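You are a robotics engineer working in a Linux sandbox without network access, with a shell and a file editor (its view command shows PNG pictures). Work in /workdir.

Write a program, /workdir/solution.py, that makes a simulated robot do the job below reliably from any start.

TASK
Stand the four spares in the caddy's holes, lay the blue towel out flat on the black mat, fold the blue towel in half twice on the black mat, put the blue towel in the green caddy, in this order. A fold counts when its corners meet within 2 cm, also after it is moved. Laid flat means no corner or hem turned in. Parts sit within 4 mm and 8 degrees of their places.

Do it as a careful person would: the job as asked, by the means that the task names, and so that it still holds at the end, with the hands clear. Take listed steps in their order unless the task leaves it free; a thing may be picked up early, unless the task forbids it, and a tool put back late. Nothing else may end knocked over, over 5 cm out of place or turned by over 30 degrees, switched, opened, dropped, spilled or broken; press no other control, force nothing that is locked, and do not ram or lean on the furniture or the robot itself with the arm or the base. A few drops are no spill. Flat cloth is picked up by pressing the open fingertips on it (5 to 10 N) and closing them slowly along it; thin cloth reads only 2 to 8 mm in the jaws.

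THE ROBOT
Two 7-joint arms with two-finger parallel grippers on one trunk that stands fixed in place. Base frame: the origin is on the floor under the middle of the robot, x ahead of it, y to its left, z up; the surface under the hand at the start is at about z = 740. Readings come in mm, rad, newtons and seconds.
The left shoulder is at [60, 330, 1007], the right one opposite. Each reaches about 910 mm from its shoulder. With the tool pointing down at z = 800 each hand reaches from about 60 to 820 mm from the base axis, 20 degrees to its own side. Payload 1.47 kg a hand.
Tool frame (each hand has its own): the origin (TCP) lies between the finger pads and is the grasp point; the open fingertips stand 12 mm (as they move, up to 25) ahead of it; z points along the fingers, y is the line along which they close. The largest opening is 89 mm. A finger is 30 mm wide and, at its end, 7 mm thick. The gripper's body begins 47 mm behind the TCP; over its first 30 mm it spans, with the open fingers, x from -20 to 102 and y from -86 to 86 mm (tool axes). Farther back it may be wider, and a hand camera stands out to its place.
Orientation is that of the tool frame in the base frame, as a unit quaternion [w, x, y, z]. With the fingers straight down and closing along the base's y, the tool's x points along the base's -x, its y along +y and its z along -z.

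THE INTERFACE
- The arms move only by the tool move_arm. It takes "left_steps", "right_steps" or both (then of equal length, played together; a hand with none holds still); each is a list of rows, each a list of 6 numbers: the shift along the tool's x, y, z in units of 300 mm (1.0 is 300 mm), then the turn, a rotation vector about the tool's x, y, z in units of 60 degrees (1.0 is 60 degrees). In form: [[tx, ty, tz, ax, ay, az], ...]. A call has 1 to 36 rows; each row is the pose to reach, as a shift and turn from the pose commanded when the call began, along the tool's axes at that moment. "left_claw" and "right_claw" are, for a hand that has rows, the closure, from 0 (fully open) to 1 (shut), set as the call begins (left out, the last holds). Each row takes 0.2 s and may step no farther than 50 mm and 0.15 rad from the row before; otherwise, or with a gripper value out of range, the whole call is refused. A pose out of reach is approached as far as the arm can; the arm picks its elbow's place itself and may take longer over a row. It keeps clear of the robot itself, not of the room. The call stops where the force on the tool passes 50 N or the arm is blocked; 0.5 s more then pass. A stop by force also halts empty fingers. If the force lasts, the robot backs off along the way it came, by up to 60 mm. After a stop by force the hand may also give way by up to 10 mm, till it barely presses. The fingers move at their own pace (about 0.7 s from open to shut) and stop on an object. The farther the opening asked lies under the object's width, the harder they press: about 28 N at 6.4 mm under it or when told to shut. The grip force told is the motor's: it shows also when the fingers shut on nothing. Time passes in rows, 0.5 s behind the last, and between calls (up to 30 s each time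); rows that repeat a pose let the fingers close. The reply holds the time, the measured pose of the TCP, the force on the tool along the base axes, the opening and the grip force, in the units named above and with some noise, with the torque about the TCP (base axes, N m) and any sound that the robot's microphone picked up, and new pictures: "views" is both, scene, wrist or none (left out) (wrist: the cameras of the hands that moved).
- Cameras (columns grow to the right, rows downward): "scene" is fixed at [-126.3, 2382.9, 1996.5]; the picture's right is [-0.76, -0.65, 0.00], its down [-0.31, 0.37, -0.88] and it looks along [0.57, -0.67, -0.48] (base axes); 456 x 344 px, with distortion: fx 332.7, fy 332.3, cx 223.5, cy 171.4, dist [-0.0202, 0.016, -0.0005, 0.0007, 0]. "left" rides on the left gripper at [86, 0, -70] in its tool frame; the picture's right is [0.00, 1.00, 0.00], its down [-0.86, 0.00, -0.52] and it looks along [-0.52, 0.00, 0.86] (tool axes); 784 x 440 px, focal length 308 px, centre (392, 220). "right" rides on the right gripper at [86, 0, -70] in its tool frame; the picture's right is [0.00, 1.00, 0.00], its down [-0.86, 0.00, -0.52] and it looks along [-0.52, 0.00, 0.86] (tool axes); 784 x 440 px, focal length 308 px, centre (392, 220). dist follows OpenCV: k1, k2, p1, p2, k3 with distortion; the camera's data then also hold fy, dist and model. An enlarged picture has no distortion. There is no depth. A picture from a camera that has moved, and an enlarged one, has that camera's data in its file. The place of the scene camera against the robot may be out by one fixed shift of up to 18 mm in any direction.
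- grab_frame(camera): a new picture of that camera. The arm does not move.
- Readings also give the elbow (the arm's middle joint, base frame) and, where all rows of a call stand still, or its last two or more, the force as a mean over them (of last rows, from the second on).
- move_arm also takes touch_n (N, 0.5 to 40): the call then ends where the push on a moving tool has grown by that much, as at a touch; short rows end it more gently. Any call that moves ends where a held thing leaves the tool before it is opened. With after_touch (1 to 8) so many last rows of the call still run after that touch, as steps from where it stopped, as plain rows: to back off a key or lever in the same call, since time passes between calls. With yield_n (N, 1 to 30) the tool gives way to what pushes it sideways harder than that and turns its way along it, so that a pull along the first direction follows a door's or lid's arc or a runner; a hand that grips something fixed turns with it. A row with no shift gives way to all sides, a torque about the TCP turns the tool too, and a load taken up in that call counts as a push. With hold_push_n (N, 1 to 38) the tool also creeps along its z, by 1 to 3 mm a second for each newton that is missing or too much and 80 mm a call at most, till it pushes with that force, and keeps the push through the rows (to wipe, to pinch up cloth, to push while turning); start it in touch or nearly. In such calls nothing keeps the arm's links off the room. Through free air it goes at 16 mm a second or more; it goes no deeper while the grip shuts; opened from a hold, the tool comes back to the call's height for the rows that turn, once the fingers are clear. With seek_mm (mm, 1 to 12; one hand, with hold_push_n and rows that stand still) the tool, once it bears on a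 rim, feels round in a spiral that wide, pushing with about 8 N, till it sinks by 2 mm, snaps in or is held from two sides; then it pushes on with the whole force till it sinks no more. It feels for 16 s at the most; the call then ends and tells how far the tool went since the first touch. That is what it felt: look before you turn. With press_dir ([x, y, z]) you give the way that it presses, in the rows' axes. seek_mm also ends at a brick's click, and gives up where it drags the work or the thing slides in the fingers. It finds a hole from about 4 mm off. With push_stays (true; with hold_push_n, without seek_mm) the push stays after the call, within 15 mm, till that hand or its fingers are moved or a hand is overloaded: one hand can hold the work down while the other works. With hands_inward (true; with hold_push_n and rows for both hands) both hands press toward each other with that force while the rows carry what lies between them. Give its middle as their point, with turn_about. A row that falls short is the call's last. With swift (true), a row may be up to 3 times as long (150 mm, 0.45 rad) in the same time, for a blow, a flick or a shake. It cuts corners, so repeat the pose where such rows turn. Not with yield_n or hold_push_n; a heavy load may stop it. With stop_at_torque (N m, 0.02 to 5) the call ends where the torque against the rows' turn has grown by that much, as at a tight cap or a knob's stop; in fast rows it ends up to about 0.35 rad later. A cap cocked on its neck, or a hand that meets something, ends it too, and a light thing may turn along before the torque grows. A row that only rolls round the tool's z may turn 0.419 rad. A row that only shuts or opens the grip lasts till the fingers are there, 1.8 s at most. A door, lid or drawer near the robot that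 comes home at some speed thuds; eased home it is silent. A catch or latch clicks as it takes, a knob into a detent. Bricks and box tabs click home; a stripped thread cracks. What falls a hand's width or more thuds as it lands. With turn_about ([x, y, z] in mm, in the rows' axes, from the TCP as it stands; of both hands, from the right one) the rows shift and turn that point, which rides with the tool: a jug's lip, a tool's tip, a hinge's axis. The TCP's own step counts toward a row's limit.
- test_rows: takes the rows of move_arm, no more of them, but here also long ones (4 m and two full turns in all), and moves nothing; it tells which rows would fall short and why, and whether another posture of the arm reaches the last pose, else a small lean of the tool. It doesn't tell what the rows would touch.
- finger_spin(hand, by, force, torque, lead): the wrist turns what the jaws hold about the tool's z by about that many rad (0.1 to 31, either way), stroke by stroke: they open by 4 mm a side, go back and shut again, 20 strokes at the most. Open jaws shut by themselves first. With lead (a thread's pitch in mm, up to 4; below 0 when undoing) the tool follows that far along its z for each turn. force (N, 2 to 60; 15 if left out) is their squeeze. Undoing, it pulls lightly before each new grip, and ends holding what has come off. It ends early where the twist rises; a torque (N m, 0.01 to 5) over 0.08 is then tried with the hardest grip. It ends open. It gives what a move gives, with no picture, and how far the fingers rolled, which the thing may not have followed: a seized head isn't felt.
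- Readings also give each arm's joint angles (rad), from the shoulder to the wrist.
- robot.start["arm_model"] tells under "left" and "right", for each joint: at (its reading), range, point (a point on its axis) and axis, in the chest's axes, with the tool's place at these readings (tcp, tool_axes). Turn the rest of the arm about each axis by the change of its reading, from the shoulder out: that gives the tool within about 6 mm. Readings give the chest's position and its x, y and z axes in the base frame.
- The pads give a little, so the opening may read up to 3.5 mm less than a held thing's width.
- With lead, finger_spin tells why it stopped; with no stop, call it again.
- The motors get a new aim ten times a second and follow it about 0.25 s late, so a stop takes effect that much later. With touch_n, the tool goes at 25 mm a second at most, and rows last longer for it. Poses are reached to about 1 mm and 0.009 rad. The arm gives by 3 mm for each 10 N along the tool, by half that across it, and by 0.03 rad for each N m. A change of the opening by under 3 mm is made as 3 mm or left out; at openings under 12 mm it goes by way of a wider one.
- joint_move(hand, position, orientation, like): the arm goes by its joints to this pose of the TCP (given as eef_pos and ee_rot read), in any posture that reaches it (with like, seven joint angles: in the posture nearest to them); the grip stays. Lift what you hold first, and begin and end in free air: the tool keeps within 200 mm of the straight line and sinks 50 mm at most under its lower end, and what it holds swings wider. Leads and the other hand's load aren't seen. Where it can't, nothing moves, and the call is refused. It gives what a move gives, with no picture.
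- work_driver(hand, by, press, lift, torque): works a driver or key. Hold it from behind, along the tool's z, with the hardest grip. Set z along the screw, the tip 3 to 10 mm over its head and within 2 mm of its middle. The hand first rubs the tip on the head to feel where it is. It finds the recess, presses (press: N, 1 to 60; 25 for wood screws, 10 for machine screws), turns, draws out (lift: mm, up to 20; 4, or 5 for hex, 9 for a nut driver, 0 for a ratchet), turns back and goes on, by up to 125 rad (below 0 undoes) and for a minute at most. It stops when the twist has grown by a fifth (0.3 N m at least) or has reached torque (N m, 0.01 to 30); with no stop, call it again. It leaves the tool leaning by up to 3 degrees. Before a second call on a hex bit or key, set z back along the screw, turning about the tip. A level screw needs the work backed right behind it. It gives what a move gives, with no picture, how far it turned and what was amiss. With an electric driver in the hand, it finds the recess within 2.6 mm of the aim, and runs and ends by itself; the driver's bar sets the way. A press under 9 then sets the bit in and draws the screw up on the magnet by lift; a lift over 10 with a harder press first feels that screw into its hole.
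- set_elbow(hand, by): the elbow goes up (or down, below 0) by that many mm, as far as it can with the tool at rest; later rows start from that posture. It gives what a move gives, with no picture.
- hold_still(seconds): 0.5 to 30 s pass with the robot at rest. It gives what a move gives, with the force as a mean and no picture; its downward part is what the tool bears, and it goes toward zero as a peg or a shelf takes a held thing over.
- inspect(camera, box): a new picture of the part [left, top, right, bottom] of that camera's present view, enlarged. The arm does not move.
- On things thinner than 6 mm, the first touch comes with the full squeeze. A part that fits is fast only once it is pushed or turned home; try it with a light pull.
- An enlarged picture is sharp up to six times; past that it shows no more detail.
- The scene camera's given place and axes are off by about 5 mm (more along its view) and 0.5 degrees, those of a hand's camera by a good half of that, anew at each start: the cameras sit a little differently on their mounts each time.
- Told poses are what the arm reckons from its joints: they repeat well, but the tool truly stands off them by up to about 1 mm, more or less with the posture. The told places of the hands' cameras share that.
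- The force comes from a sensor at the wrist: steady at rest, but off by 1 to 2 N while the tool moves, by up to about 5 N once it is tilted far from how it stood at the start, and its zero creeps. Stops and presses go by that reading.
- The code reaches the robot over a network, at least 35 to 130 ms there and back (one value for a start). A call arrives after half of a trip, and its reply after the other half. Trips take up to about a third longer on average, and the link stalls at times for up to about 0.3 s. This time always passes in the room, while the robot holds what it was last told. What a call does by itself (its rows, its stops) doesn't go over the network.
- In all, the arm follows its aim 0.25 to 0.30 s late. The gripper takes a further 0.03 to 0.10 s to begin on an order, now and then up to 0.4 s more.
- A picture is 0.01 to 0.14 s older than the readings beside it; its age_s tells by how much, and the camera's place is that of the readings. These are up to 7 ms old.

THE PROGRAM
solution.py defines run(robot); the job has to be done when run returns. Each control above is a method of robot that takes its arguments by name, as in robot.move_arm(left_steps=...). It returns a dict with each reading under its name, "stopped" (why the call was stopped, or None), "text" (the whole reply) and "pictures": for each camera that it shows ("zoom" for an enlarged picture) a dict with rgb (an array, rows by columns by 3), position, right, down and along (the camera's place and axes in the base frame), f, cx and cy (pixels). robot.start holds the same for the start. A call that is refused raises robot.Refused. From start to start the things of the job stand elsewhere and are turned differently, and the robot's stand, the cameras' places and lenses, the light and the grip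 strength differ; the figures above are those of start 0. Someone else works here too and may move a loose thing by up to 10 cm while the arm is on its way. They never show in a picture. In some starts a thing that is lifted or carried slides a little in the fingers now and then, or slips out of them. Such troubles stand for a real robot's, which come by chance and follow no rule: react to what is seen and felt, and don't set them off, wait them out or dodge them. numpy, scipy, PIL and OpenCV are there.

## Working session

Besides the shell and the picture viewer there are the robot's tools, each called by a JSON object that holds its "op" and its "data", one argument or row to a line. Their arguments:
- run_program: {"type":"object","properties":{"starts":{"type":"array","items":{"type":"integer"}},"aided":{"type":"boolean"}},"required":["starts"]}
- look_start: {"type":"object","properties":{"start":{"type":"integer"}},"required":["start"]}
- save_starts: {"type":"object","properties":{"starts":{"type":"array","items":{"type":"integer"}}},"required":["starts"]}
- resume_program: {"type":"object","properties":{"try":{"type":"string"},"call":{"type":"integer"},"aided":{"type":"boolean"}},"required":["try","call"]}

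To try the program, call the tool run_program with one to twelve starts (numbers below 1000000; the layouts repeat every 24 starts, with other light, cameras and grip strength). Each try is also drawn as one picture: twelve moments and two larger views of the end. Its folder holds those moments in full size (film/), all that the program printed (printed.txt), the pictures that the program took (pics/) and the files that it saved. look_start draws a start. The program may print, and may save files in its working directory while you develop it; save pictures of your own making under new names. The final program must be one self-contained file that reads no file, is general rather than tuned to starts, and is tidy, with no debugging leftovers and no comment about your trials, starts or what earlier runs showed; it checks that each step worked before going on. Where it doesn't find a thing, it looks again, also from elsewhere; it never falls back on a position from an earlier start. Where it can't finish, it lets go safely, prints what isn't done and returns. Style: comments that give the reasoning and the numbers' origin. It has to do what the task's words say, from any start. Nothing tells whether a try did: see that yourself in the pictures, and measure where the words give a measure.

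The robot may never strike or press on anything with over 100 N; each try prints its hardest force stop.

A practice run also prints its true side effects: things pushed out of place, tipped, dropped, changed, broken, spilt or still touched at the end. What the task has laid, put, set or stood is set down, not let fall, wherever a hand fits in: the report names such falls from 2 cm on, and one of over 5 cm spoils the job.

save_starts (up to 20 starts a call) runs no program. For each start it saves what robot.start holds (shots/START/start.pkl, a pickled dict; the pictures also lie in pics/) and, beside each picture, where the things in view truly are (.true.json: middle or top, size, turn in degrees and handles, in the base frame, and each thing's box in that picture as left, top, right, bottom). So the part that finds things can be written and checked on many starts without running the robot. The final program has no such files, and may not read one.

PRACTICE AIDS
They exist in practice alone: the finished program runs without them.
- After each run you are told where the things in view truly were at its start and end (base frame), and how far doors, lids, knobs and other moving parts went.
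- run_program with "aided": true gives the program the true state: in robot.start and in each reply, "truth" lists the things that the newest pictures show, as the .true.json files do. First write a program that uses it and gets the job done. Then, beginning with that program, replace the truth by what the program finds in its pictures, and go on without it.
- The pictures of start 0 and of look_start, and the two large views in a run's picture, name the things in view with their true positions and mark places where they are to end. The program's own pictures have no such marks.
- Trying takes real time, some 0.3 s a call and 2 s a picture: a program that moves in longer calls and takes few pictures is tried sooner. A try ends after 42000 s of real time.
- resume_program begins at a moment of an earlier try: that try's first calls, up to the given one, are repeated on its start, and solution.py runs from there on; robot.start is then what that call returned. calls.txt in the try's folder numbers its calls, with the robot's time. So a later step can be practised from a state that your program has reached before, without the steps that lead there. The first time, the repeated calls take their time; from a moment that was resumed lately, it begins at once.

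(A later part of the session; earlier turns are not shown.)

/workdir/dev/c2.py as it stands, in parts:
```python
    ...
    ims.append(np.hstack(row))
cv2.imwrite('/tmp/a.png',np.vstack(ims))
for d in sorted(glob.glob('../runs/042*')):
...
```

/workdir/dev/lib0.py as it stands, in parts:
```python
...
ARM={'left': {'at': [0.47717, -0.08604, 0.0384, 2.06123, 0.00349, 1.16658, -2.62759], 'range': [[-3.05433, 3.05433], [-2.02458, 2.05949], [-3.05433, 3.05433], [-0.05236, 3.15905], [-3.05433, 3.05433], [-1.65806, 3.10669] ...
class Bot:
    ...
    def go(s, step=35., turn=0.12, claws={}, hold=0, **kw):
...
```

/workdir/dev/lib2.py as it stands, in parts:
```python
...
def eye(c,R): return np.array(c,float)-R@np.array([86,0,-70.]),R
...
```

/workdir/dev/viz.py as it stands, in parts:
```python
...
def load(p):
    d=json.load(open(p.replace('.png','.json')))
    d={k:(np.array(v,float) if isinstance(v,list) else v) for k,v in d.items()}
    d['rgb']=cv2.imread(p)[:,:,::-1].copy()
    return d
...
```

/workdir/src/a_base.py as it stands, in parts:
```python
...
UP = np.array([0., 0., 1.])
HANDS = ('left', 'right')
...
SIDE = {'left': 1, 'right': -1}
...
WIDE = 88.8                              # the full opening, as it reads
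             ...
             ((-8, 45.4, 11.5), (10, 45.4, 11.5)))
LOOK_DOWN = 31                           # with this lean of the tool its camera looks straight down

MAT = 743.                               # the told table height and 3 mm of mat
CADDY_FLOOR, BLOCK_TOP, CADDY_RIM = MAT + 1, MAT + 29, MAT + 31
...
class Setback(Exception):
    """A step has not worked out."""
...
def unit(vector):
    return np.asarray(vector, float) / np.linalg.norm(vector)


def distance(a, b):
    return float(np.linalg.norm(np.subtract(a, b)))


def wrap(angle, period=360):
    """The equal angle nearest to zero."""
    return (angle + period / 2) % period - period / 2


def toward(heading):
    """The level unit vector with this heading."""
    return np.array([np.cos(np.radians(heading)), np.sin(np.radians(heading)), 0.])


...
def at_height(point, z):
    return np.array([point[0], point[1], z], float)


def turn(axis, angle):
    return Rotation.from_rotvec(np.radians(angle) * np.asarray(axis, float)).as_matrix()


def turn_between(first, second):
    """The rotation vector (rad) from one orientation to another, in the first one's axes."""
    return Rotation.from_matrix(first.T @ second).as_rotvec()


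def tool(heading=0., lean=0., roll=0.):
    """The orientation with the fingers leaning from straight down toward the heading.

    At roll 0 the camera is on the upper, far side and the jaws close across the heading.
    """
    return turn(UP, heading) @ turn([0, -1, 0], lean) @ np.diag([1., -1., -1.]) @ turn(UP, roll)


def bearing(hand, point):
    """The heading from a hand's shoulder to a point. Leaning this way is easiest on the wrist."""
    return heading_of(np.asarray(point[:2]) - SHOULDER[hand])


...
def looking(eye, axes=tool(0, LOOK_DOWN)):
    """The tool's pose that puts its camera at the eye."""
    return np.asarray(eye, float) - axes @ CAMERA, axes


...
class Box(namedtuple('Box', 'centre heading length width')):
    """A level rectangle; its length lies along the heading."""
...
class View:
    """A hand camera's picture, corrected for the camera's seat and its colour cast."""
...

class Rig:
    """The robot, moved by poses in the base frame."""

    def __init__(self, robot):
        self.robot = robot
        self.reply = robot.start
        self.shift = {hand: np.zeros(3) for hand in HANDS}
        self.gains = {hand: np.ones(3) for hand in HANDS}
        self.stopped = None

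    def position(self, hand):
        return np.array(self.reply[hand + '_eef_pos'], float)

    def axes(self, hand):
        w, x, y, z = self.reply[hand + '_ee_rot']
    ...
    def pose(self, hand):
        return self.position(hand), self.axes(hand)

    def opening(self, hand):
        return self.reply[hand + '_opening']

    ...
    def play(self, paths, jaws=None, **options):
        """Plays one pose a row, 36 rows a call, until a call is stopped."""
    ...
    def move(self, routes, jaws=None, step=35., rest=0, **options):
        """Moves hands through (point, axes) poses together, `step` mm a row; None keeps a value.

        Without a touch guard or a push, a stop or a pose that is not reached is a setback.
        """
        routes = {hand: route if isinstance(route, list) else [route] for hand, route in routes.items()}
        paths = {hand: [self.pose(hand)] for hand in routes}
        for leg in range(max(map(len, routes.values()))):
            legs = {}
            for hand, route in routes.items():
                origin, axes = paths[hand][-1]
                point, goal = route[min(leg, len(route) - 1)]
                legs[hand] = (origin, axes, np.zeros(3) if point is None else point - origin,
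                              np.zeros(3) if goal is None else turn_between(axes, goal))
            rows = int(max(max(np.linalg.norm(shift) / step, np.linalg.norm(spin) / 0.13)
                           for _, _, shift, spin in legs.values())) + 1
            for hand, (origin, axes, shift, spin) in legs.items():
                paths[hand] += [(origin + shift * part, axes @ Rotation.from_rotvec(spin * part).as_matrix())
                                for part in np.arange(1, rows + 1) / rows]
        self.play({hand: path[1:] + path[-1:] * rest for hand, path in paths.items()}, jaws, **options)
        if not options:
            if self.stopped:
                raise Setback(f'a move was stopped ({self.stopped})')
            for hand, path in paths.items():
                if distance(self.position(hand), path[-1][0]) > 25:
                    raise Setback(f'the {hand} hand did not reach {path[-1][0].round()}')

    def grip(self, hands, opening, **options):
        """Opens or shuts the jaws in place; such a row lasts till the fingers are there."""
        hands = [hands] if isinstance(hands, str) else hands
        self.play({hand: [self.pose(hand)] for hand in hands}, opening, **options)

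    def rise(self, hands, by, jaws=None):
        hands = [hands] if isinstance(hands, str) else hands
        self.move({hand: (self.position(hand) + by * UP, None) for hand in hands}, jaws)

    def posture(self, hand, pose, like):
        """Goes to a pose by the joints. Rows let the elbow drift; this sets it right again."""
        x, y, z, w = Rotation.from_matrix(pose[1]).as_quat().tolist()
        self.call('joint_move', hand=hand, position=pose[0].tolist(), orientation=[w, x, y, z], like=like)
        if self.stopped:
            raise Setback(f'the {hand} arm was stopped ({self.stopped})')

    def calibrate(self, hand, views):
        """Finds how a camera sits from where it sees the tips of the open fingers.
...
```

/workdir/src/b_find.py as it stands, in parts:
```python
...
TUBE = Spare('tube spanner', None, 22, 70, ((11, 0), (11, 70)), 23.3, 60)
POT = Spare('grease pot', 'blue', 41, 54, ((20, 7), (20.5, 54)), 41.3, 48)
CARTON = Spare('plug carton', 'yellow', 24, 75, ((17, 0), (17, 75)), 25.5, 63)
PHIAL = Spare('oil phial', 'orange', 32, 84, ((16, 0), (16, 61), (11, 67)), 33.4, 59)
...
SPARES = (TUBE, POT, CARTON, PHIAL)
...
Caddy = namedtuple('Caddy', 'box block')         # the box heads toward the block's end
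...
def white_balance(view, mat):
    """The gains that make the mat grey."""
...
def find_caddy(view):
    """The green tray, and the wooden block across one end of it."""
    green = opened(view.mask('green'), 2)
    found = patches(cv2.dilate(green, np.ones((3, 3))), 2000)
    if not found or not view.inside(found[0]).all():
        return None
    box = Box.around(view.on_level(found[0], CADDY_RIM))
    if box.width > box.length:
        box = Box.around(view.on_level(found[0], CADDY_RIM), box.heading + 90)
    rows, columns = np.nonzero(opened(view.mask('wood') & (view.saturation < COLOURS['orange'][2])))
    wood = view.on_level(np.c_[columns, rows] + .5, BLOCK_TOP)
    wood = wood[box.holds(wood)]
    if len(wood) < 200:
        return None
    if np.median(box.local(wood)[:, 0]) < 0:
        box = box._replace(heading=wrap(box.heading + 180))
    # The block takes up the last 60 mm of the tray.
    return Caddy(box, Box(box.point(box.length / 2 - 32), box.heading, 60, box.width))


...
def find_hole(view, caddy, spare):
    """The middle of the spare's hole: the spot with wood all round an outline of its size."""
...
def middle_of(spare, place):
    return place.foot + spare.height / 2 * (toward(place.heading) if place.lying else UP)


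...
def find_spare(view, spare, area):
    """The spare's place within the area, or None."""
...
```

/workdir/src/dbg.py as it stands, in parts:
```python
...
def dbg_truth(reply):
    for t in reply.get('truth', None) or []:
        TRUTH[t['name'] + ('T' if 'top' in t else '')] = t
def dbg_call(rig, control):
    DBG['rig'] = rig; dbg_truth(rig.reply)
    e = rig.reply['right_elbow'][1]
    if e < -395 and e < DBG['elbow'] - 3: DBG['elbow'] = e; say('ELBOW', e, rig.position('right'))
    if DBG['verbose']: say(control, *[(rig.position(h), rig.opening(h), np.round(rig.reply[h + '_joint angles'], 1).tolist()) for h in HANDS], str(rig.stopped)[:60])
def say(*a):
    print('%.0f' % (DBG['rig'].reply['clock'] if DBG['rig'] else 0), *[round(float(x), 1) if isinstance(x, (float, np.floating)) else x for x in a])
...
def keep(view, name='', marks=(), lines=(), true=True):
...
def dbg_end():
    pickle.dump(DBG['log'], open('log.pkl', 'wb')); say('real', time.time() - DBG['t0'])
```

```bash
cd /workdir/src; cat > c_spares.py <<'E'


# ---------------------------------------------------------------------------------- the bench

# Joint angles of elbow-up postures that keep the right elbow off the wall.
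ELBOW_UP = {'left': [0.3, -0.2, 0., 2.2, -0.3, 0.5, 0.6], 'right': [0., -0.2, 0.2, 2.2, -0.2, 0.5, 0.4]}
# From 430 mm up a camera takes in 600 by 1100 mm; its fingers hide only what is nearer than x = 540.
LOOKOUT = {hand: np.array([600., 200. * SIDE[hand], MAT + 430]) for hand in HANDS}
# Other viewpoints, as offsets from the first.
ELSEWHERE = np.array([[0, 0, 0], [70, 0, -40], [-40, 90, -20], [50, 170, -50], [40, -110, -30]], float)


def park(rig, hand):
    """Draws a hand back toward its shoulder, out of the other's way."""
    rig.move({hand: (np.array([450., 330. * SIDE[hand] - 60 * (hand == 'right') * SIDE[hand], 1120.]), tool(0, LOOK_DOWN))})


def look_from(rig, hand, eye, axes=tool(0, LOOK_DOWN), jaws=None):
    rig.move({hand: looking(eye, axes)}, jaws, rest=1)
    return rig.view(hand)


def search(rig, finder, what):
    """Applies a finder to the right camera's view of the bench, from one place after another."""
    for offset in ELSEWHERE:
        found = finder(look_from(rig, 'right', LOOKOUT['right'] + offset, jaws=WIDE))
        if found is not None:
            return found
    raise Setback(f'{what} is not to be seen')


def set_up(rig):
    """Brings both cameras over the bench, calibrates them and returns the mat."""
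    for hand in HANDS:
        rig.posture(hand, looking(LOOKOUT[hand]), ELBOW_UP[hand])
    for hand in HANDS:
        rig.calibrate(hand, [View(rig.robot.start['pictures'][hand]), rig.view(hand)])
    left = rig.view('left')
    park(rig, 'left')
    mat = search(rig, find_mat, 'the mat')
    rig.gains = {'left': white_balance(left, mat), 'right': white_balance(rig.view('right'), mat)}
    return mat


# ---------------------------------------------------------------------------------- the spares

LEAN = 25                     # with this lean the arm reaches the block, and the camera sees the hole
CLEAR = MAT + 135             # at this height of the TCP the fingers pass over every standing spare
ROOM = 14                     # the jaws open this much wider than a spare to go down round it


def clearance(point, axes, opening, others):
    """The least gap between the gripper and other spares, given as {spare: place}."""
    # A finger is 8 mm thick at its tip and its links stand out more and more toward the body.
    shell = [(x, side * (opening / 2 + out), z) for side in (1, -1) for x in (-15, 0, 15)
             for z, out in ((20, 0), (20, 8), (0, 9), (-12, 14), (-25, 24), (-40, 40))]
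    shell += [(x, y, z) for x in (-20, 20, 60, 102) for y in range(-60, 61, 30) for z in (-47, -77)]
    shell = point + np.array(shell) @ axes.T
    gap = 50.
    for spare, place in others.items():
        way = toward(place.heading) if place.lying else UP
        along = (shell - place.foot) @ way
        beside = np.linalg.norm(shell - place.foot - along[:, None] * way, axis=1) - spare.rings[-1][0] - 3 * (spare is PHIAL)
        gap = min(gap, np.maximum(beside, np.maximum(along - spare.height, -along)).min())
    return gap


def grasp_of(spare, place, heading):
    """The spare is held by the ends of the pads, 14 mm ahead of the TCP."""
    axes = tool(heading, LEAN)
    return place.foot + spare.grip * UP - 14 * axes[:, 2], axes


def best_heading(spare, place, others):
    """The heading that leaves the fingers most room, else the easiest, and that room."""
    easy = bearing('right', place.foot) / 2
    if spare is CARTON:
        headings = [wrap(place.heading, 90) + quarter for quarter in (-90, 0, 90)]
    else:
        headings = range(-40, 71, 5)
    rooms = {heading: clearance(*grasp_of(spare, place, heading), spare.width + ROOM, others)
             for heading in headings if -50 <= heading <= 80}
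    heading = max(rooms, key=lambda heading: min(rooms[heading], 12) - 0.05 * abs(heading - easy))
    return heading, rooms[heading]


def around(point, size):
    return Box(at_height(point, MAT), 0., size, size)


def pick(rig, spare, place, others):
    """Grips a standing spare. It is looked at again from close by, as it may have been moved."""
    heading = best_heading(spare, place, others)[0]
    for _ in range(3):
        axes = tool(heading, LEAN)
        view = look_from(rig, 'right', at_height(place.foot, CLEAR + 100), axes, spare.width + ROOM)
        seen = find_spare(view, spare, around(place.foot, 90))
        if seen is None or seen.lying:
            raise Setback(f'the {spare.name} no longer stands where it stood')
        moved, place = distance(seen.foot, place.foot), seen
        heading = best_heading(spare, place, others)[0]
        if moved < 8:
            break
    point, axes = grasp_of(spare, place, heading)
    rig.move({'right': (at_height(point, CLEAR), axes)})
    rig.move({'right': (point, axes)}, step=5, touch_n=4)
    if rig.stopped:
        raise Setback(f'a finger met something beside the {spare.name}')
    seen = find_spare(rig.view('right'), spare, around(place.foot, 30))
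    if seen is None or distance(seen.foot, place.foot) > 5:
        raise Setback(f'the {spare.name} is not between the fingers')
    return place, close_on(rig, spare, place.foot)


def close_on(rig, spare, point):
    """Closes the jaws; returns where the given point of the spare then is in the tool's frame."""
    # 3 mm under the width holds firmly and spares the carton.
    rig.grip('right', spare.width - 3)
    check_held(rig, spare)
    held = rig.axes('right').T @ (point - rig.position('right'))
    return held * [1, 0, 1]                        # the jaws have centred it


def check_held(rig, spare):
    if not -1.8 < rig.opening('right') - spare.width < 3:
        raise Setback(f'the {spare.name} is not in the jaws')


def lower_to_touch(rig, depth, force=3):
    rig.move({'right': (rig.position('right') - depth * UP, None)}, step=4, touch_n=force)


def insert(rig, spare, held, caddy):
    """Carries the held spare to its hole and lets it down to the caddy's floor; returns the hole."""
    # The carton has to be square to its hole. The tube's is next to the wall, which the wrist
    # keeps off by leaning toward it.
    axes = tool(caddy.box.heading - 20 * (spare is TUBE), LEAN)

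    def over(point, z):
        return at_height(point, z) - axes @ held, axes

    def foot():
        return rig.position('right') + rig.axes('right') @ held

    high = MAT + PHIAL.height + 10
    front = -55 * toward(caddy.box.heading)
    hole = caddy.holes[spare]
    rig.move({'right': [(rig.position('right') + (high - foot()[2]) * UP, None), over(hole + front, high),
                        over(hole + front, BLOCK_TOP + 25)]}, rest=2)
    check_held(rig, spare)
    hole = find_hole(rig.view('right'), Caddy(caddy.box, around(hole, 24), None), spare)
    if hole is None:
        return None
    rig.move({'right': [over(hole, BLOCK_TOP + 25), over(hole, BLOCK_TOP + 12)]}, rest=1)
    # The arm misses a pose by up to 1 mm and half a degree, and the hole is only 0.7 mm wider a side.
    rig.move({'right': (rig.position('right') + at_height(hole, BLOCK_TOP + 12) - foot(), None)}, rest=1)
    lower_to_touch(rig, foot()[2] - CADDY_FLOOR + 1.5)
    say('first touch', spare.name, foot() - hole, rig.opening('right'))  #DBG
    if rig.stopped and foot()[2] > CADDY_FLOOR + 6:
        check_held(rig, spare)
        rig.play({'right': [rig.pose('right')] * 4}, hold_push_n=6, seek_mm=4,
                 press_dir=(rig.axes('right').T @ -UP).tolist())
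        say('seek', foot() - hole, str(rig.stopped)[30:100])  #DBG
    check_held(rig, spare)
    # It may have slid in the jaws, so half of the hole's depth is taken as being in.
    return hole if foot()[2] < BLOCK_TOP - 14 else None


def let_go(rig, spare, room=5):
    """Opens just enough to be free, as the gaps beside a seated spare are 14 mm, and draws off."""
    rig.grip('right', spare.width + room)
    rig.move({'right': (at_height(rig.position('right'), CLEAR + 5), None)}, step=25)


def put_back(rig, spare, held, pose):
    """Stands the held spare where it was taken from, so that it can be gripped afresh."""
    high = pose[0][2] + PHIAL.height + 10
    rig.move({'right': [(at_height(rig.position('right'), high), None), (at_height(pose[0], high), pose[1]),
                        (pose[0] + 20 * UP, None)]})
    lower_to_touch(rig, 30)
    let_go(rig, spare, ROOM)


def seat(rig, spare, place, others, caddy):
    place, held = pick(rig, spare, place, others)
    taken = rig.pose('right')
    hole = insert(rig, spare, held, caddy)
    if hole is None:
        put_back(rig, spare, held, taken)
        raise Setback(f'the {spare.name} did not go into its hole')
    let_go(rig, spare)
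    # From straight above only its top shows, and that has to lie over the hole.
    view = look_from(rig, 'right', at_height(hole, CLEAR + 108), tool(caddy.box.heading - 20 * (spare is TUBE), LEAN))
    seen = find_spare(view, spare, around(hole, 36))
    say('seated', spare.name, seen and (seen.foot - hole, seen.lying, seen.misfit))  #DBG
    if seen is None or seen.lying or distance(seen.foot[:2], hole[:2]) > 5:
        keep(view, 'not seated')  #DBG
        raise Setback(f'the {spare.name} does not stand in its hole')


def survey_holes(rig):
    """Finds the caddy and, from close above its block, the holes that are empty."""
    caddy = search(rig, find_caddy, 'the caddy')
    view = look_from(rig, 'right', caddy.block.point(-40, 10, CLEAR + 125))
    holes = {spare: find_hole(view, caddy, spare) for spare in SPARES}
    return caddy._replace(holes={spare: hole for spare, hole in holes.items() if hole is not None})


def survey_spares(rig, mat, caddy, wanted):
    """Where the wanted spares are. They may have been moved 100 mm, or have fallen into the caddy."""
    area = mat._replace(length=mat.length + 40, width=mat.width + 160)
    places = {}

    def finder(view):
        for spare in wanted:
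            place = places.get(spare) or find_spare(view, spare, area)
            if place:
                places[spare] = place
        keep(view, 'survey', [middle_of(s, p) for s, p in places.items()], true=False)  #DBG
        return places if len(places) == len(wanted) else None

    try:
        return search(rig, finder, 'a spare')
    except Setback:
        return places


def stand_spares(rig, mat):
    """Seats one spare after another; returns the names of those that it could not."""
    wanted, caddy = list(SPARES), None
    for _ in range(16):
        try:
            caddy = caddy or survey_holes(rig)
            places = survey_spares(rig, mat, caddy, wanted)
            others = {spare: {s: p for s, p in places.items() if s is not spare} for spare in places}
            ready = [spare for spare in wanted if spare in places and spare in caddy.holes]
            if not ready:
                raise Setback('no spare with an empty hole is to be seen')
            # Take the first in order round which the fingers have 4 mm, else the one with most room.
            spare = max(ready, key=lambda s: min(best_heading(s, places[s], others[s])[1], 4) - 50 * places[s].lying)
            seat(rig, spare, places[spare], others[spare], caddy)
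            wanted.remove(spare)
        except Setback as setback:
            print(f'Trying again: {setback}.')
            caddy = None
            rig.grip('right', min(rig.opening('right') + 8, WIDE))
            rig.move({'right': (at_height(rig.position('right'), max(CLEAR + 40, rig.position('right')[2])), None)})
        if not wanted:
            break
    return [spare.name for spare in wanted]
E
sed -i "s/^Caddy = namedtuple.*/Caddy = namedtuple('Caddy', 'box block holes')   # the box heads toward the block's end/; s/box.heading, 60, box.width))/box.heading, 60, box.width), {})/" b_find.py
cat > mk.sh <<'E'
#!/bin/bash
# usage: mk.sh entry.py  (dev build)
cd /workdir/src; cat a_base.py b_find.py c_spares.py $(ls d_*.py 2>/dev/null) dbg.py $1 > ../solution.py; python3 -m py_compile ../solution.py; python3 -m pyflakes ../solution.py 2>/dev/null
E
chmod +x mk.sh
cat > t1.py <<'E'
def topple(rig, mat):
    places = survey_spares(rig, mat, None, SPARES)
    rng = np.random.default_rng(int(abs(places[POT].foot[0] * 7)))
    spots = [(600, -200), (720, -215), (590, -40), (700, -60)]
    for spare, spot in zip(sorted(places, key=lambda s: places[s].foot[1]), spots):
        others = {s: p for s, p in places.items() if s is not spare}
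        place, held = pick(rig, spare, places[spare], others); del places[spare]
        h = rng.uniform(-150, 150); foot = place.foot
        rig.rise('right', 100)
        try:
            axes = tool(h, -15); p = at_height(foot, MAT + 14) - axes @ held
            rig.move({'right': [(None, tool(h, 0)), (p + 90 * UP, axes), (p + 15 * UP, axes)]}); lower_to_touch(rig, 25)
        except Setback as e: print(e)
        rig.grip('right', WIDE); rig.rise('right', 110); rig.move({'right': (None, tool(h, 0))})
        rig.move({'right': (None, tool(h / 2, 0))})
        keep(look_from(rig, 'right', at_height(foot, CLEAR + 130)), spare.name, true=False)
    for o in ELSEWHERE[:2]: keep(look_from(rig, 'right', LOOKOUT['right'] + o), 'all', true=False)
def run(robot):
    rig = Rig(robot); mat = set_up(rig)
    try: topple(rig, mat)
    finally: dbg_end()
E
./mk.sh t1.py
cd ../dev; sed -i "s/'\/top\*.png'/'\/top*.png'/" tp.py; cat > tp.py <<'E'
import sys,glob,cv2,numpy as np
# tp.py RUNGLOB cols width [lo hi] [name filter]
ds=sorted(glob.glob(f'/workdir/runs/{sys.argv[1]}*'))
cols=int(sys.argv[2]); W=int(sys.argv[3]); H=W*440//784; ims=[]
for d in ds:
    ps=sorted(glob.glob(d+'/top*.png'))
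    if len(sys.argv)>4: ps=eval('[ps[i] for i in np.r_[%s] if -len(ps)<=i<len(ps)]'%sys.argv[4])
    for p in ps:
        im=cv2.imread(p); k=min(W/im.shape[1],H/im.shape[0]); im=cv2.resize(im,None,fx=k,fy=k,interpolation=cv2.INTER_AREA)
        o=np.zeros((H,W,3),np.uint8); o[:min(H,im.shape[0]),:min(W,im.shape[1])]=im[:H,:W]
        if len(ds)>1: cv2.putText(o,d.split('start')[-1],(W-45,15),0,0.5,(0,255,255))
        ims.append(o)
while len(ims)%cols: ims.append(ims[0]*0)
cv2.imwrite('/tmp/a.png',np.vstack([np.hstack(ims[i:i+cols]) for i in range(0,len(ims),cols)])); print(len(ims))
E
```

```text
(no output)
```

{"op": "run_program", "data": {
  "starts": [2,3],
  "aided": true
}}

```text
start 2: the program crashed; ended at 53 s after 36 calls; force stops 0; side effects: none; picture: runs/043_start2/film.png
truly, at the start (base frame, mm): grease pot middle [667.0, 8.0, 770.0], turned -114.0 degrees; oil phial middle [695.0, -90.0, 785.0], turned -99.0 degrees; plug carton middle [683.0, -198.0, 780.0], turned -113.0 degrees; tube spanner middle [627.0, -121.0, 778.0], turned -95.0 degrees; blue towel middle [727.0, 218.0, 759.0], its own corners [[699.0, 221.0, 741.0], [672.0, 152.0, 765.0], [665.0, 182.0, 772.0], [830.0, 277.0, 741.0]], 23% lying open; black mat top [690.0, -85.0, 743.0], turned -90.0 degrees; green caddy top [648.0, -405.0, 744.0], turned -90.0 degrees; green caddy middle [675.0, -405.0, 757.0], turned -90.0 degrees
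truly, at the end (base frame, mm): grease pot middle [667.0, 8.0, 770.0], turned -114.0 degrees; oil phial middle [695.0, -90.0, 785.0], turned -99.0 degrees; plug carton middle [682.0, -245.0, 755.0], turned 178.0 degrees; tube spanner middle [676.0, -130.0, 754.0], turned -93.0 degrees; blue towel middle [727.0, 218.0, 759.0], its own corners [[699.0, 221.0, 741.0], [672.0, 152.0, 765.0], [665.0, 182.0, 772.0], [830.0, 277.0, 741.0]], 23% lying open; black mat top [690.0, -85.0, 743.0], turned -90.0 degrees; green caddy top [648.0, -405.0, 744.0], turned -90.0 degrees; green caddy middle [675.0, -405.0, 757.0], turned -90.0 degrees
the right hand did not reach [ 671. -117.  831.]
53 real 42.4
Traceback (most recent call last):
  File "solution.py", line 795, in run
    try: topple(rig, mat)
         ~~~~~~^^^^^^^^^^
  File "solution.py", line 789, in topple
    rig.grip('right', WIDE); rig.rise('right', 110); rig.move({'right': (None, tool(h, 0))})
                             ~~~~~~~~^^^^^^^^^^^^^^
  File "solution.py", line 285, in rise
    self.move({hand: (self.position(hand) + by * UP, None) for hand in hands}, jaws)
    ~~~~~~~~~^^^^^^^^^^^^^^^^^^^^^^^^^^^^^^^^^^^^^^^^^^^^^^^^^^^^^^^^^^^^^^^^^^^^^^^
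  File "solution.py", line 276, in move
    raise Setback(f'the {hand} hand did not reach {path[-1][0].round()}')
<run_path>.Setback: the right hand did not reach [ 666. -117. 1017.]

start 3: the program crashed; ended at 30 s after 21 calls; force stops 0; side effects: none; picture: runs/043_start3/film.png
truly, at the start (base frame, mm): grease pot middle [676.0, -16.0, 770.0], turned -111.0 degrees; oil phial middle [718.0, -226.0, 785.0], turned -101.0 degrees; plug carton middle [743.0, -152.0, 780.0], turned -83.0 degrees; tube spanner middle [608.0, -121.0, 778.0], turned -63.0 degrees; blue towel middle [727.0, 218.0, 759.0], its own corners [[699.0, 221.0, 741.0], [672.0, 152.0, 765.0], [665.0, 182.0, 772.0], [830.0, 277.0, 741.0]], 23% lying open; black mat top [690.0, -85.0, 743.0], turned -90.0 degrees; green caddy top [648.0, -405.0, 744.0], turned -90.0 degrees; green caddy middle [675.0, -405.0, 757.0], turned -90.0 degrees
truly, at the end (base frame, mm): grease pot middle [676.0, -16.0, 770.0], turned -111.0 degrees; oil phial middle [714.0, -230.0, 785.0], turned -114.0 degrees; plug carton middle [743.0, -152.0, 780.0], turned -83.0 degrees; tube spanner middle [608.0, -121.0, 778.0], turned -63.0 degrees; blue towel middle [727.0, 218.0, 759.0], its own corners [[699.0, 221.0, 741.0], [672.0, 152.0, 765.0], [665.0, 182.0, 772.0], [830.0, 277.0, 741.0]], 23% lying open; black mat top [690.0, -85.0, 743.0], turned -90.0 degrees; green caddy top [648.0, -405.0, 744.0], turned -90.0 degrees; green caddy middle [675.0, -405.0, 757.0], turned -90.0 degrees
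the right hand did not reach [ 756. -243.  831.]
30 real 22.8
Traceback (most recent call last):
  File "solution.py", line 795, in run
    try: topple(rig, mat)
         ~~~~~~^^^^^^^^^^
  File "solution.py", line 789, in topple
    rig.grip('right', WIDE); rig.rise('right', 110); rig.move({'right': (None, tool(h, 0))})
                             ~~~~~~~~^^^^^^^^^^^^^^
  File "solution.py", line 285, in rise
    self.move({hand: (self.position(hand) + by * UP, None) for hand in hands}, jaws)
    ~~~~~~~~~^^^^^^^^^^^^^^^^^^^^^^^^^^^^^^^^^^^^^^^^^^^^^^^^^^^^^^^^^^^^^^^^^^^^^^^
  File "solution.py", line 276, in move
    raise Setback(f'the {hand} hand did not reach {path[-1][0].round()}')
<run_path>.Setback: the right hand did not reach [ 731. -235. 1021.]
```

```bash
cd /workdir/dev; python3 tp.py 043 3 560 1:7
```

```text
3
```

View /tmp/a.png

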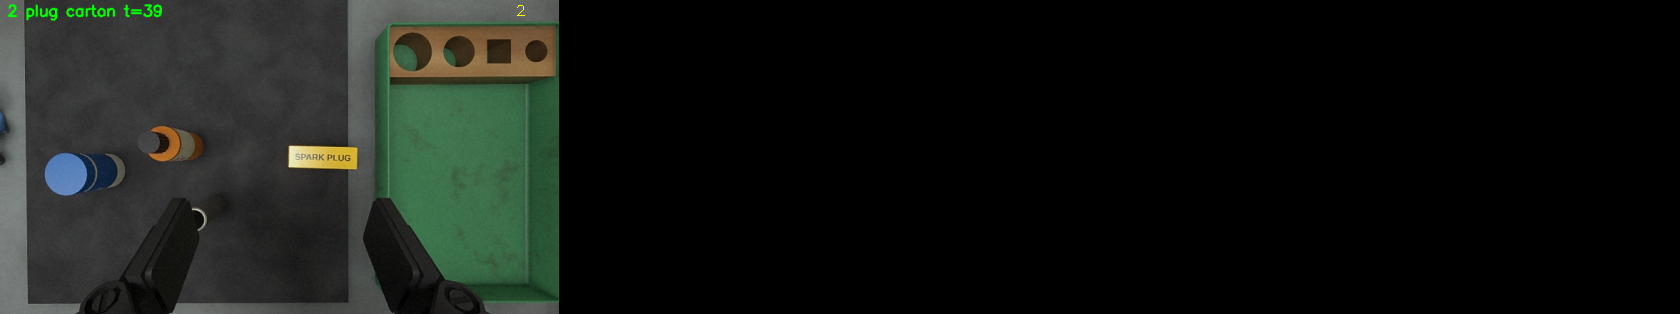

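```bash
cd /workdir/src; python3 - <<'E'
s=open('t1.py').read()
a=s.index("        h = rng.uniform"); b=s.index("        keep(look_from(rig, 'right', at_height(foot")
s=s[:a]+"""        h = rng.uniform(-20, 50); foot = place.foot; k = rng.integers(3)
        rig.rise('right', 100)
        axes = [tool(h, 65), turn(toward(h), 40) @ tool(h, 25), turn(toward(h), -40) @ tool(h, 25)][k]
        p = at_height(foot, MAT + 14) - axes @ held
        rig.move({'right': [(p + 100 * UP, axes), (p + 15 * UP, axes)]}); lower_to_touch(rig, 25)
        rig.grip('right', WIDE); rig.move({'right': (rig.position('right') - 60 * axes[:, 2], None)}); rig.rise('right', 80)
"""+s[b:]
open('t1.py','w').write(s)
E
./mk.sh t1.py
```

```text
(no output)
```

{"op": "run_program", "data": {
  "starts": [2,3],
  "aided": true
}}

```text
start 2: the program crashed; ended at 26 s after 19 calls; force stops 0; side effects: caddy carton is still touched; picture: runs/044_start2/film.png
truly, at the start (base frame, mm): grease pot middle [667.0, 8.0, 770.0], turned -114.0 degrees; oil phial middle [695.0, -90.0, 785.0], turned -99.0 degrees; plug carton middle [683.0, -198.0, 780.0], turned -113.0 degrees; tube spanner middle [627.0, -121.0, 778.0], turned -95.0 degrees; blue towel middle [727.0, 218.0, 759.0], its own corners [[699.0, 221.0, 741.0], [672.0, 152.0, 765.0], [665.0, 182.0, 772.0], [830.0, 277.0, 741.0]], 23% lying open; black mat top [690.0, -85.0, 743.0], turned -90.0 degrees; green caddy top [648.0, -405.0, 744.0], turned -90.0 degrees; green caddy middle [675.0, -405.0, 757.0], turned -90.0 degrees
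truly, at the end (base frame, mm): grease pot middle [667.0, 8.0, 770.0], turned -114.0 degrees; oil phial middle [695.0, -90.0, 785.0], turned -99.0 degrees; plug carton middle [696.0, -203.0, 883.0], turned -73.0 degrees; tube spanner middle [627.0, -121.0, 778.0], turned -95.0 degrees; blue towel middle [727.0, 218.0, 759.0], its own corners [[699.0, 221.0, 741.0], [672.0, 152.0, 765.0], [665.0, 182.0, 772.0], [830.0, 277.0, 741.0]], 23% lying open; black mat top [690.0, -85.0, 743.0], turned -90.0 degrees; green caddy top [648.0, -405.0, 744.0], turned -90.0 degrees; green caddy middle [675.0, -405.0, 757.0], turned -90.0 degrees
26 ELBOW -402.1 [ 697.1 -220.9  918.6]
26 real 21.1
Traceback (most recent call last):
  File "solution.py", line 793, in run
    try: topple(rig, mat)
         ~~~~~~^^^^^^^^^^
  File "solution.py", line 787, in topple
    rig.move({'right': [(p + 100 * UP, axes), (p + 15 * UP, axes)]}); lower_to_touch(rig, 25)
    ~~~~~~~~^^^^^^^^^^^^^^^^^^^^^^^^^^^^^^^^^^^^^^^^^^^^^^^^^^^^^^^^
  File "solution.py", line 273, in move
    raise Setback(f'a move was stopped ({self.stopped})')
<run_path>.Setback: a move was stopped (stopped in row 8 (right hand): the arm was blocked (forearm on something outside); the commanded pose is now the measured one)

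start 3: the program crashed; ended at 26 s after 19 calls; force stops 0; side effects: caddy phial is still touched; picture: runs/044_start3/film.png
truly, at the start (base frame, mm): grease pot middle [676.0, -16.0, 770.0], turned -111.0 degrees; oil phial middle [718.0, -226.0, 785.0], turned -101.0 degrees; plug carton middle [743.0, -152.0, 780.0], turned -83.0 degrees; tube spanner middle [608.0, -121.0, 778.0], turned -63.0 degrees; blue towel middle [727.0, 218.0, 759.0], its own corners [[699.0, 221.0, 741.0], [672.0, 152.0, 765.0], [665.0, 182.0, 772.0], [830.0, 277.0, 741.0]], 23% lying open; black mat top [690.0, -85.0, 743.0], turned -90.0 degrees; green caddy top [648.0, -405.0, 744.0], turned -90.0 degrees; green caddy middle [675.0, -405.0, 757.0], turned -90.0 degrees
truly, at the end (base frame, mm): grease pot middle [676.0, -16.0, 770.0], turned -111.0 degrees; oil phial middle [721.0, -244.0, 889.0], turned -100.0 degrees; plug carton middle [743.0, -152.0, 780.0], turned -83.0 degrees; tube spanner middle [608.0, -121.0, 778.0], turned -63.0 degrees; blue towel middle [727.0, 218.0, 759.0], its own corners [[699.0, 221.0, 741.0], [672.0, 152.0, 765.0], [665.0, 182.0, 772.0], [830.0, 277.0, 741.0]], 23% lying open; black mat top [690.0, -85.0, 743.0], turned -90.0 degrees; green caddy top [648.0, -405.0, 744.0], turned -90.0 degrees; green caddy middle [675.0, -405.0, 757.0], turned -90.0 degrees
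26 ELBOW -397.0 [ 715.7 -260.   913.3]
26 real 20.6
Traceback (most recent call last):
  File "solution.py", line 793, in run
    try: topple(rig, mat)
         ~~~~~~^^^^^^^^^^
  File "solution.py", line 787, in topple
    rig.move({'right': [(p + 100 * UP, axes), (p + 15 * UP, axes)]}); lower_to_touch(rig, 25)
    ~~~~~~~~^^^^^^^^^^^^^^^^^^^^^^^^^^^^^^^^^^^^^^^^^^^^^^^^^^^^^^^^
  File "solution.py", line 273, in move
    raise Setback(f'a move was stopped ({self.stopped})')
<run_path>.Setback: a move was stopped (stopped in row 7 (right hand): the arm was blocked (forearm on something outside); the commanded pose is now the measured one)
```

```bash
cd /workdir/dev; python3 tp.py 044 3 560 1:7
```

```text
Traceback (most recent call last):
  File "/workdir/dev/tp.py", line 14, in <module>
    cv2.imwrite('/tmp/a.png',np.vstack([np.hstack(ims[i:i+cols]) for i in range(0,len(ims),cols)])); print(len(ims))
                             ~~~~~~~~~^^^^^^^^^^^^^^^^^^^^^^^^^^^^^^^^^^^^^^^^^^^^^^^^^^^^^^^^^^^^
ValueError: need at least one array to concatenate
```

View /tmp/a.png

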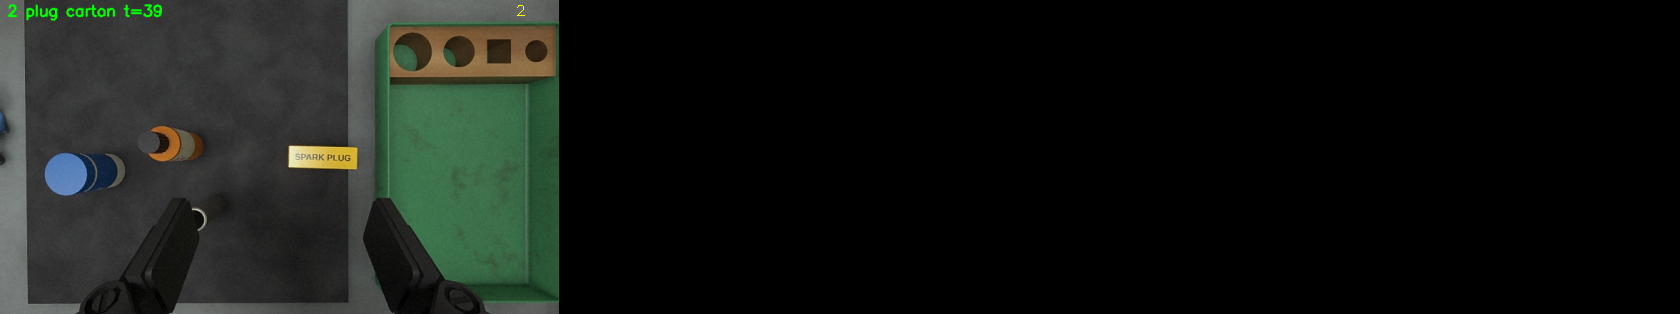

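```bash
cd /workdir/src; python3 - <<'E'
s=open('a_base.py').read()
s=s.replace('''class Rig:
    """The robot, moved by poses in the base frame."""

    def __init__(self, robot):
        self.robot = robot
        self.reply = robot.start
''','''class Arm:
    """One arm's kinematics, to foresee where its elbow will go."""

    def __init__(self, model, chest):
        self.zero = np.array(model['at'])
        self.limits = np.array(model['range']).T
        self.pivots = np.array(model['point']) + chest
        self.hinges = np.array([unit(axis) for axis in model['axis']])
        self.tcp = np.array(model['tcp']) + chest
        self.tool_axes = Rotation.from_matrix(np.array(model['tool_axes']).T).as_matrix()

    def forward(self, joints):
        """The tool's pose, and each joint's pivot and axis."""
        turns = Rotation.from_rotvec(self.hinges * (joints - self.zero)[:, None]).as_matrix()
        axes, shift, pivots, hinges = np.eye(3), np.zeros(3), [], []
        for pivot, hinge, joint in zip(self.pivots, self.hinges, turns):
            pivots.append(axes @ pivot + shift)
            hinges.append(axes @ hinge)
            axes, shift = axes @ joint, shift + axes @ (pivot - joint @ pivot)
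        return axes @ self.tcp + shift, axes @ self.tool_axes, np.array(pivots), np.array(hinges)

    def reach(self, joints, pose, elbow_y=None):
        """The joints that give the pose with the least change, as rows do, and the elbow's y.

        With elbow_y the one joint to spare is used to bring the elbow there.
        """
        for _ in range(40):
            point, axes, pivots, hinges = self.forward(joints)
            error = np.r_[pose[0] - point, 200 * axes @ turn_between(axes, pose[1])]    # 200 mm a radian
            slopes = np.vstack([np.cross(hinges, point - pivots).T, 200 * hinges.T])
            if elbow_y is not None:
                error = np.r_[error, 0.2 * (elbow_y - pivots[3, 1])]
                slopes = np.vstack([slopes, 0.2 * np.cross(hinges, pivots[3] - pivots)[:, 1] * (np.arange(7) < 3)])
            if np.linalg.norm(error) < 0.3:
                break
            change = slopes.T @ np.linalg.solve(slopes @ slopes.T + 100 * np.eye(len(error)), error)
            joints = np.clip(joints + change * min(1, 0.3 / np.abs(change).max()), *self.limits)
        return joints, pivots[3, 1]

    def outmost_elbow(self, joints, path):
        outmost = np.inf
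        for pose in path:
            joints, elbow_y = self.reach(joints, pose)
            outmost = min(outmost, elbow_y)
        return outmost


class Rig:
    """The robot, moved by poses in the base frame."""

    def __init__(self, robot):
        self.robot = robot
        self.reply = robot.start
        dbg_start(robot)  #DBG
        self.right_arm = Arm(robot.start['arm_model']['right'], np.array(robot.start['chest position']))
''')
s=s.replace('''        self.play({hand: path[1:] + path[-1:] * rest''','''        if 'right' in paths:
            self.keep_elbow_in(paths['right'])
        self.play({hand: path[1:] + path[-1:] * rest''')
s=s.replace('''    def grip(self, hands''','''    def keep_elbow_in(self, path):
        """Swings the right elbow inward first if the path would take it to the wall."""
        joints = np.array(self.reply['right_joint angles'])
        pose = self.right_arm.forward(joints)[:2]
        now = self.reply['right_elbow'][1]
        if self.right_arm.outmost_elbow(joints, path) > min(ELBOW_LIMIT, now - 3):
            return
        for inward in range(30, 211, 30):
            joints = self.right_arm.reach(joints, pose, now + inward)[0]
            if self.right_arm.outmost_elbow(joints, path) > ELBOW_LIMIT + 15:
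                say('swing', inward, now, self.position('right'), path[-1][0])  #DBG
                self.posture('right', path[0], joints.tolist())
                return
        raise Setback('the right elbow would meet the wall')

    def grip(self, hands''')
s=s.replace('''MAT = 743. ''','''ELBOW_LIMIT = -378                       # the wall is at y = -545, and the elbow's housing is bulky

MAT = 743. ''').replace('''straight down

ELBOW_LIMIT''','''straight down
ELBOW_LIMIT''')
open('a_base.py','w').write(s)
import re
arm=[l for l in open('../dev/lib0.py') if l.startswith('ARM=')][0]
d=open('dbg.py').read()
d+=arm+'''def dbg_start(robot):
    robot.start.setdefault('arm_model', ARM); robot.start.setdefault('chest position', ARM['chest']); dbg_truth(robot.start)
'''
d=d.replace("e < -395 and","e < -385 and")
open('dbg.py','w').write(d)
E
python3 -c "
import pickle;s=pickle.load(open('/workdir/shots/0/start.pkl','rb'));print(list(s), list(s['arm_model']))"
cat > /workdir/dev/mock.py <<'E'
# kinematic stand-in for smoke tests: no pictures of its own
import pickle,numpy as np
class Mock:
    class Refused(Exception): pass
    def __init__(s,G,start=0):
        s.G=G; s.start=pickle.load(open(f'/workdir/shots/{start}/start.pkl','rb')); s.t=0
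        s.arm={h:G['Arm'](s.start['arm_model'][h],np.array(s.start['chest position'])) for h in('left','right')}
        s.q={h:np.array(s.start[h+'_joint angles']) for h in s.arm}; s.o={h:88.8 for h in s.arm}; s.lo=0; s.err=0; s.jump=0
    def rep(s):
        r=dict(clock=s.t,stopped=None)
        for h in s.arm:
            p,R,pv,_=s.arm[h].forward(s.q[h]); x,y,z,w=s.G['Rotation'].from_matrix(R).as_quat()
            r.update({h+'_eef_pos':p,h+'_ee_rot':[w,x,y,z],h+'_joint angles':s.q[h],h+'_elbow':pv[3],h+'_opening':s.o[h],h+'_ft_force':[0,0,0]})
        return r
    def joint_move(s,hand,position,orientation,like):
        w,x,y,z=orientation; s.q[hand]=s.arm[hand].reach(np.array(like),(np.array(position),s.G['Rotation'].from_quat([x,y,z,w]).as_matrix()))[0]; s.t+=2; return s.rep()
    def move_arm(s,**k):
        for h in s.arm:
            if h+'_steps' not in k: continue
            p,R=s.arm[h].forward(s.q[h])[:2]
            if h+'_claw' in k: s.o[h]=88.8*(1-k[h+'_claw'])
            for r in k[h+'_steps']:
                pose=(p+R@r[:3]*300,R@s.G['Rotation'].from_rotvec(np.radians(np.array(r[3:])*60)).as_matrix())
                q,e=s.arm[h].reach(s.q[h],pose); s.jump=max(s.jump,np.abs(q-s.q[h]).max()); s.q[h]=q
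                P,Q=s.arm[h].forward(q)[:2]; s.err=max(s.err,np.linalg.norm(P-pose[0]),200*np.linalg.norm(s.G['turn_between'](Q,pose[1])))
                if h=='right': s.lo=min(s.lo,e)
            n=len(k[h+'_steps'])
        s.t+=.2*n+.5; return s.rep()
    def show(s,tag):
        print(tag,'err %.1f jump %.2f elbow %.0f'%(s.err,s.jump,s.lo),{h:s.q[h].round(2).tolist() for h in s.q}); s.lo=s.err=s.jump=0
E
cd ../dev; cat > m1.py <<'E'
from mock import *
for f in ('a_base','b_find','c_spares','dbg'): exec(open('../src/%s.py'%f).read())
m=Mock(globals()); rig=Rig(m)
def home(): rig.posture('right',looking(LOOKOUT['right']),ELBOW_UP['right'])
home(); m.show('home'); print(rig.reply['right_elbow'])
for h,xy in [(50,(690,-200)),(-20,(720,-240)),(70,(750,-240)),(80,(560,0)),(-50,(560,0)),(-50,(750,0))]:
  for nm,ax in [('25',tool(h,25)),('65',tool(h,65)),('s+',turn(toward(h),40)@tool(h,25))]:
    home(); t=time.time()
    try: rig.move({'right':[(at_height(xy,900),ax),(at_height(xy,790),ax)]})
    except Setback as e: print(e)
    m.show(f'{h} {xy} {nm} {time.time()-t:.2f}')
E
python3 m1.py | cut -c1-90 | sed 's/{.*//'
```

```text
['stopped', 'text', 'clock', 'left_eef_pos', 'left_ee_rot', 'left_ft_force', 'left_ft_torque', 'left_opening', 'left_grip_force', 'left_joint angles', 'left_elbow', 'right_eef_pos', 'right_ee_rot', 'right_ft_force', 'right_ft_torque', 'right_opening', 'right_grip_force', 'right_joint angles', 'right_elbow', 'chest position', 'chest axes', 'pictures', 'arm_model'] ['left', 'right']
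home err 0.0 jump 0.00 elbow 0 
[  40.8 -319.  1304. ]
50 (690, -200) 25 0.01 err 0.0 jump 0.23 elbow -326 
50 (690, -200) 65 0.01 err 0.2 jump 0.64 elbow -324 
50 (690, -200) s+ 0.01 err 0.2 jump 0.26 elbow -352 
-20 (720, -240) 25 0.01 err 0.0 jump 0.11 elbow -319 
-20 (720, -240) 65 0.01 err 0.1 jump 0.44 elbow -327 
28 swing 120 -319.0 [ 562.3 -200.  1068.7] [ 720. -240.  790.]
-20 (720, -240) s+ 0.03 err 0.1 jump 0.48 elbow -290 
70 (750, -240) 25 0.01 err 0.1 jump 0.24 elbow -344 
70 (750, -240) 65 0.01 err 0.2 jump 0.45 elbow -360 
the right hand did not reach [ 750. -240.  790.]
70 (750, -240) s+ 0.07 err 64.7 jump 0.56 elbow -356 
80 (560, 0) 25 0.01 err 0.0 jump 0.17 elbow -321 
80 (560, 0) 65 0.02 err 0.1 jump 0.44 elbow -330 
80 (560, 0) s+ 0.02 err 0.0 jump 0.17 elbow -322 
-50 (560, 0) 25 0.01 err 0.0 jump 0.26 elbow -313 
-50 (560, 0) 65 0.01 err 0.2 jump 0.34 elbow -312 
-50 (560, 0) s+ 0.05 err 13.9 jump 0.39 elbow -375 
-50 (750, 0) 25 0.06 err 24.7 jump 0.49 elbow -314 
-50 (750, 0) 65 0.06 err 20.2 jump 0.66 elbow -313 
-50 (750, 0) s+ 0.01 err 0.1 jump 0.24 elbow -316 
```

```bash
cd /workdir/src; python3 - <<'E'
s=open('a_base.py').read()
s=s.replace("""        self.right_arm = Arm(robot.start['arm_model']['right'], np.array(robot.start['chest position']))
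""","""        self.arms = {hand: Arm(robot.start['arm_model'][hand], np.array(robot.start['chest position'])) for hand in HANDS}
""")
s=s.replace("""        joints = np.array(self.reply['right_joint angles'])
        pose = self.right_arm""","""        arm, joints = self.arms['right'], self.joints('right')
        pose = self.right_arm""").replace('self.right_arm.','arm.')
s=s.replace("""    def opening(self, hand):""","""    def joints(self, hand):
        return np.array(self.reply[hand + '_joint angles'])

    def reaches(self, hand, pose):
        \"\"\"Whether the arm gets there with its elbow still bent; at 0.7 rad it is nearly straight.\"\"\"
        arm = self.arms[hand]
        joints = arm.reach(np.array(ELBOW_UP[hand]), pose)[0]
        return distance(arm.forward(joints)[0], pose[0]) < 2 and joints[3] > 0.7

    def opening(self, hand):""")
s=s.replace("""ELBOW_LIMIT = -378 ""","""ELBOW_UP = {'left': [0.3, -0.2, 0., 2.2, -0.3, 0.5, 0.6],       # joint angles of the working postures
            'right': [0., -0.2, 0.2, 2.2, -0.2, 0.5, 0.4]}
ELBOW_LIMIT = -378 """)
open('a_base.py','w').write(s)
s=open('c_spares.py').read()
a=s.index("# Joint angles of elbow-up"); b=s.index("# From 430 mm")
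s=s[:a]+s[b:]
s=s.replace("def best_heading(spare, place, others):","def best_heading(rig, spare, place, others):").replace("best_heading(spare, place, others)[0]","best_heading(rig, spare, place, others)[0]").replace("best_heading(s, places","best_heading(rig, s, places")
s=s.replace("range(-40, 71, 5)","range(-40, 81, 10)")
s=s.replace("""             for heading in headings if -50 <= heading <= 80}
""","""             for heading in headings
             if -50 <= heading <= 85 and rig.reaches('right', grasp_of(spare, place, heading))}
    if not rooms:
        return easy, -50.
""")
open('c_spares.py','w').write(s)
E
cd ../dev; cat > m2.py <<'E'
from mock import *
for f in ('a_base','b_find','c_spares','dbg'): exec(open('../src/%s.py'%f).read())
m=Mock(globals()); rig=Rig(m); arm=rig.arms['right']
for r in range(680,800,15):
    p=np.array([60+r,-330,770.]); q=arm.reach(np.array(ELBOW_UP['right']),(p,tool(0,0)))[0]; print(r,q.round(2).tolist(),round(distance(arm.forward(q)[0],p),1))
t=time.time(); print([(h,rig.reaches('right',(np.array([750,0,800.]),tool(h,25)))) for h in range(-50,90,20)],time.time()-t)
E
python3 m2.py; cd ../src; ./mk.sh t1.py
```

```text
680 [-0.06, 0.97, 0.09, 1.15, -0.09, 1.02, 0.04] 0.0
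695 [-0.05, 1.05, 0.1, 1.01, -0.09, 1.08, 0.04] 0.2
710 [-0.04, 1.15, 0.1, 0.83, -0.1, 1.17, 0.04] 0.1
725 [-0.02, 1.34, 0.1, 0.47, -0.1, 1.33, 0.02] 0.2
740 [-0.01, 1.26, 0.02, 0.62, -0.02, 1.23, 0.01] 12.9
755 [-0.01, 1.27, 0.03, 0.61, -0.03, 1.22, 0.01] 24.3
770 [-0.01, 1.28, 0.03, 0.6, -0.03, 1.21, 0.01] 35.7
785 [-0.01, 1.28, 0.03, 0.59, -0.03, 1.2, 0.01] 47.3
[(-50, False), (-30, np.True_), (-10, np.True_), (10, np.True_), (30, np.True_), (50, np.True_), (70, np.True_)] 0.0114898681640625
```

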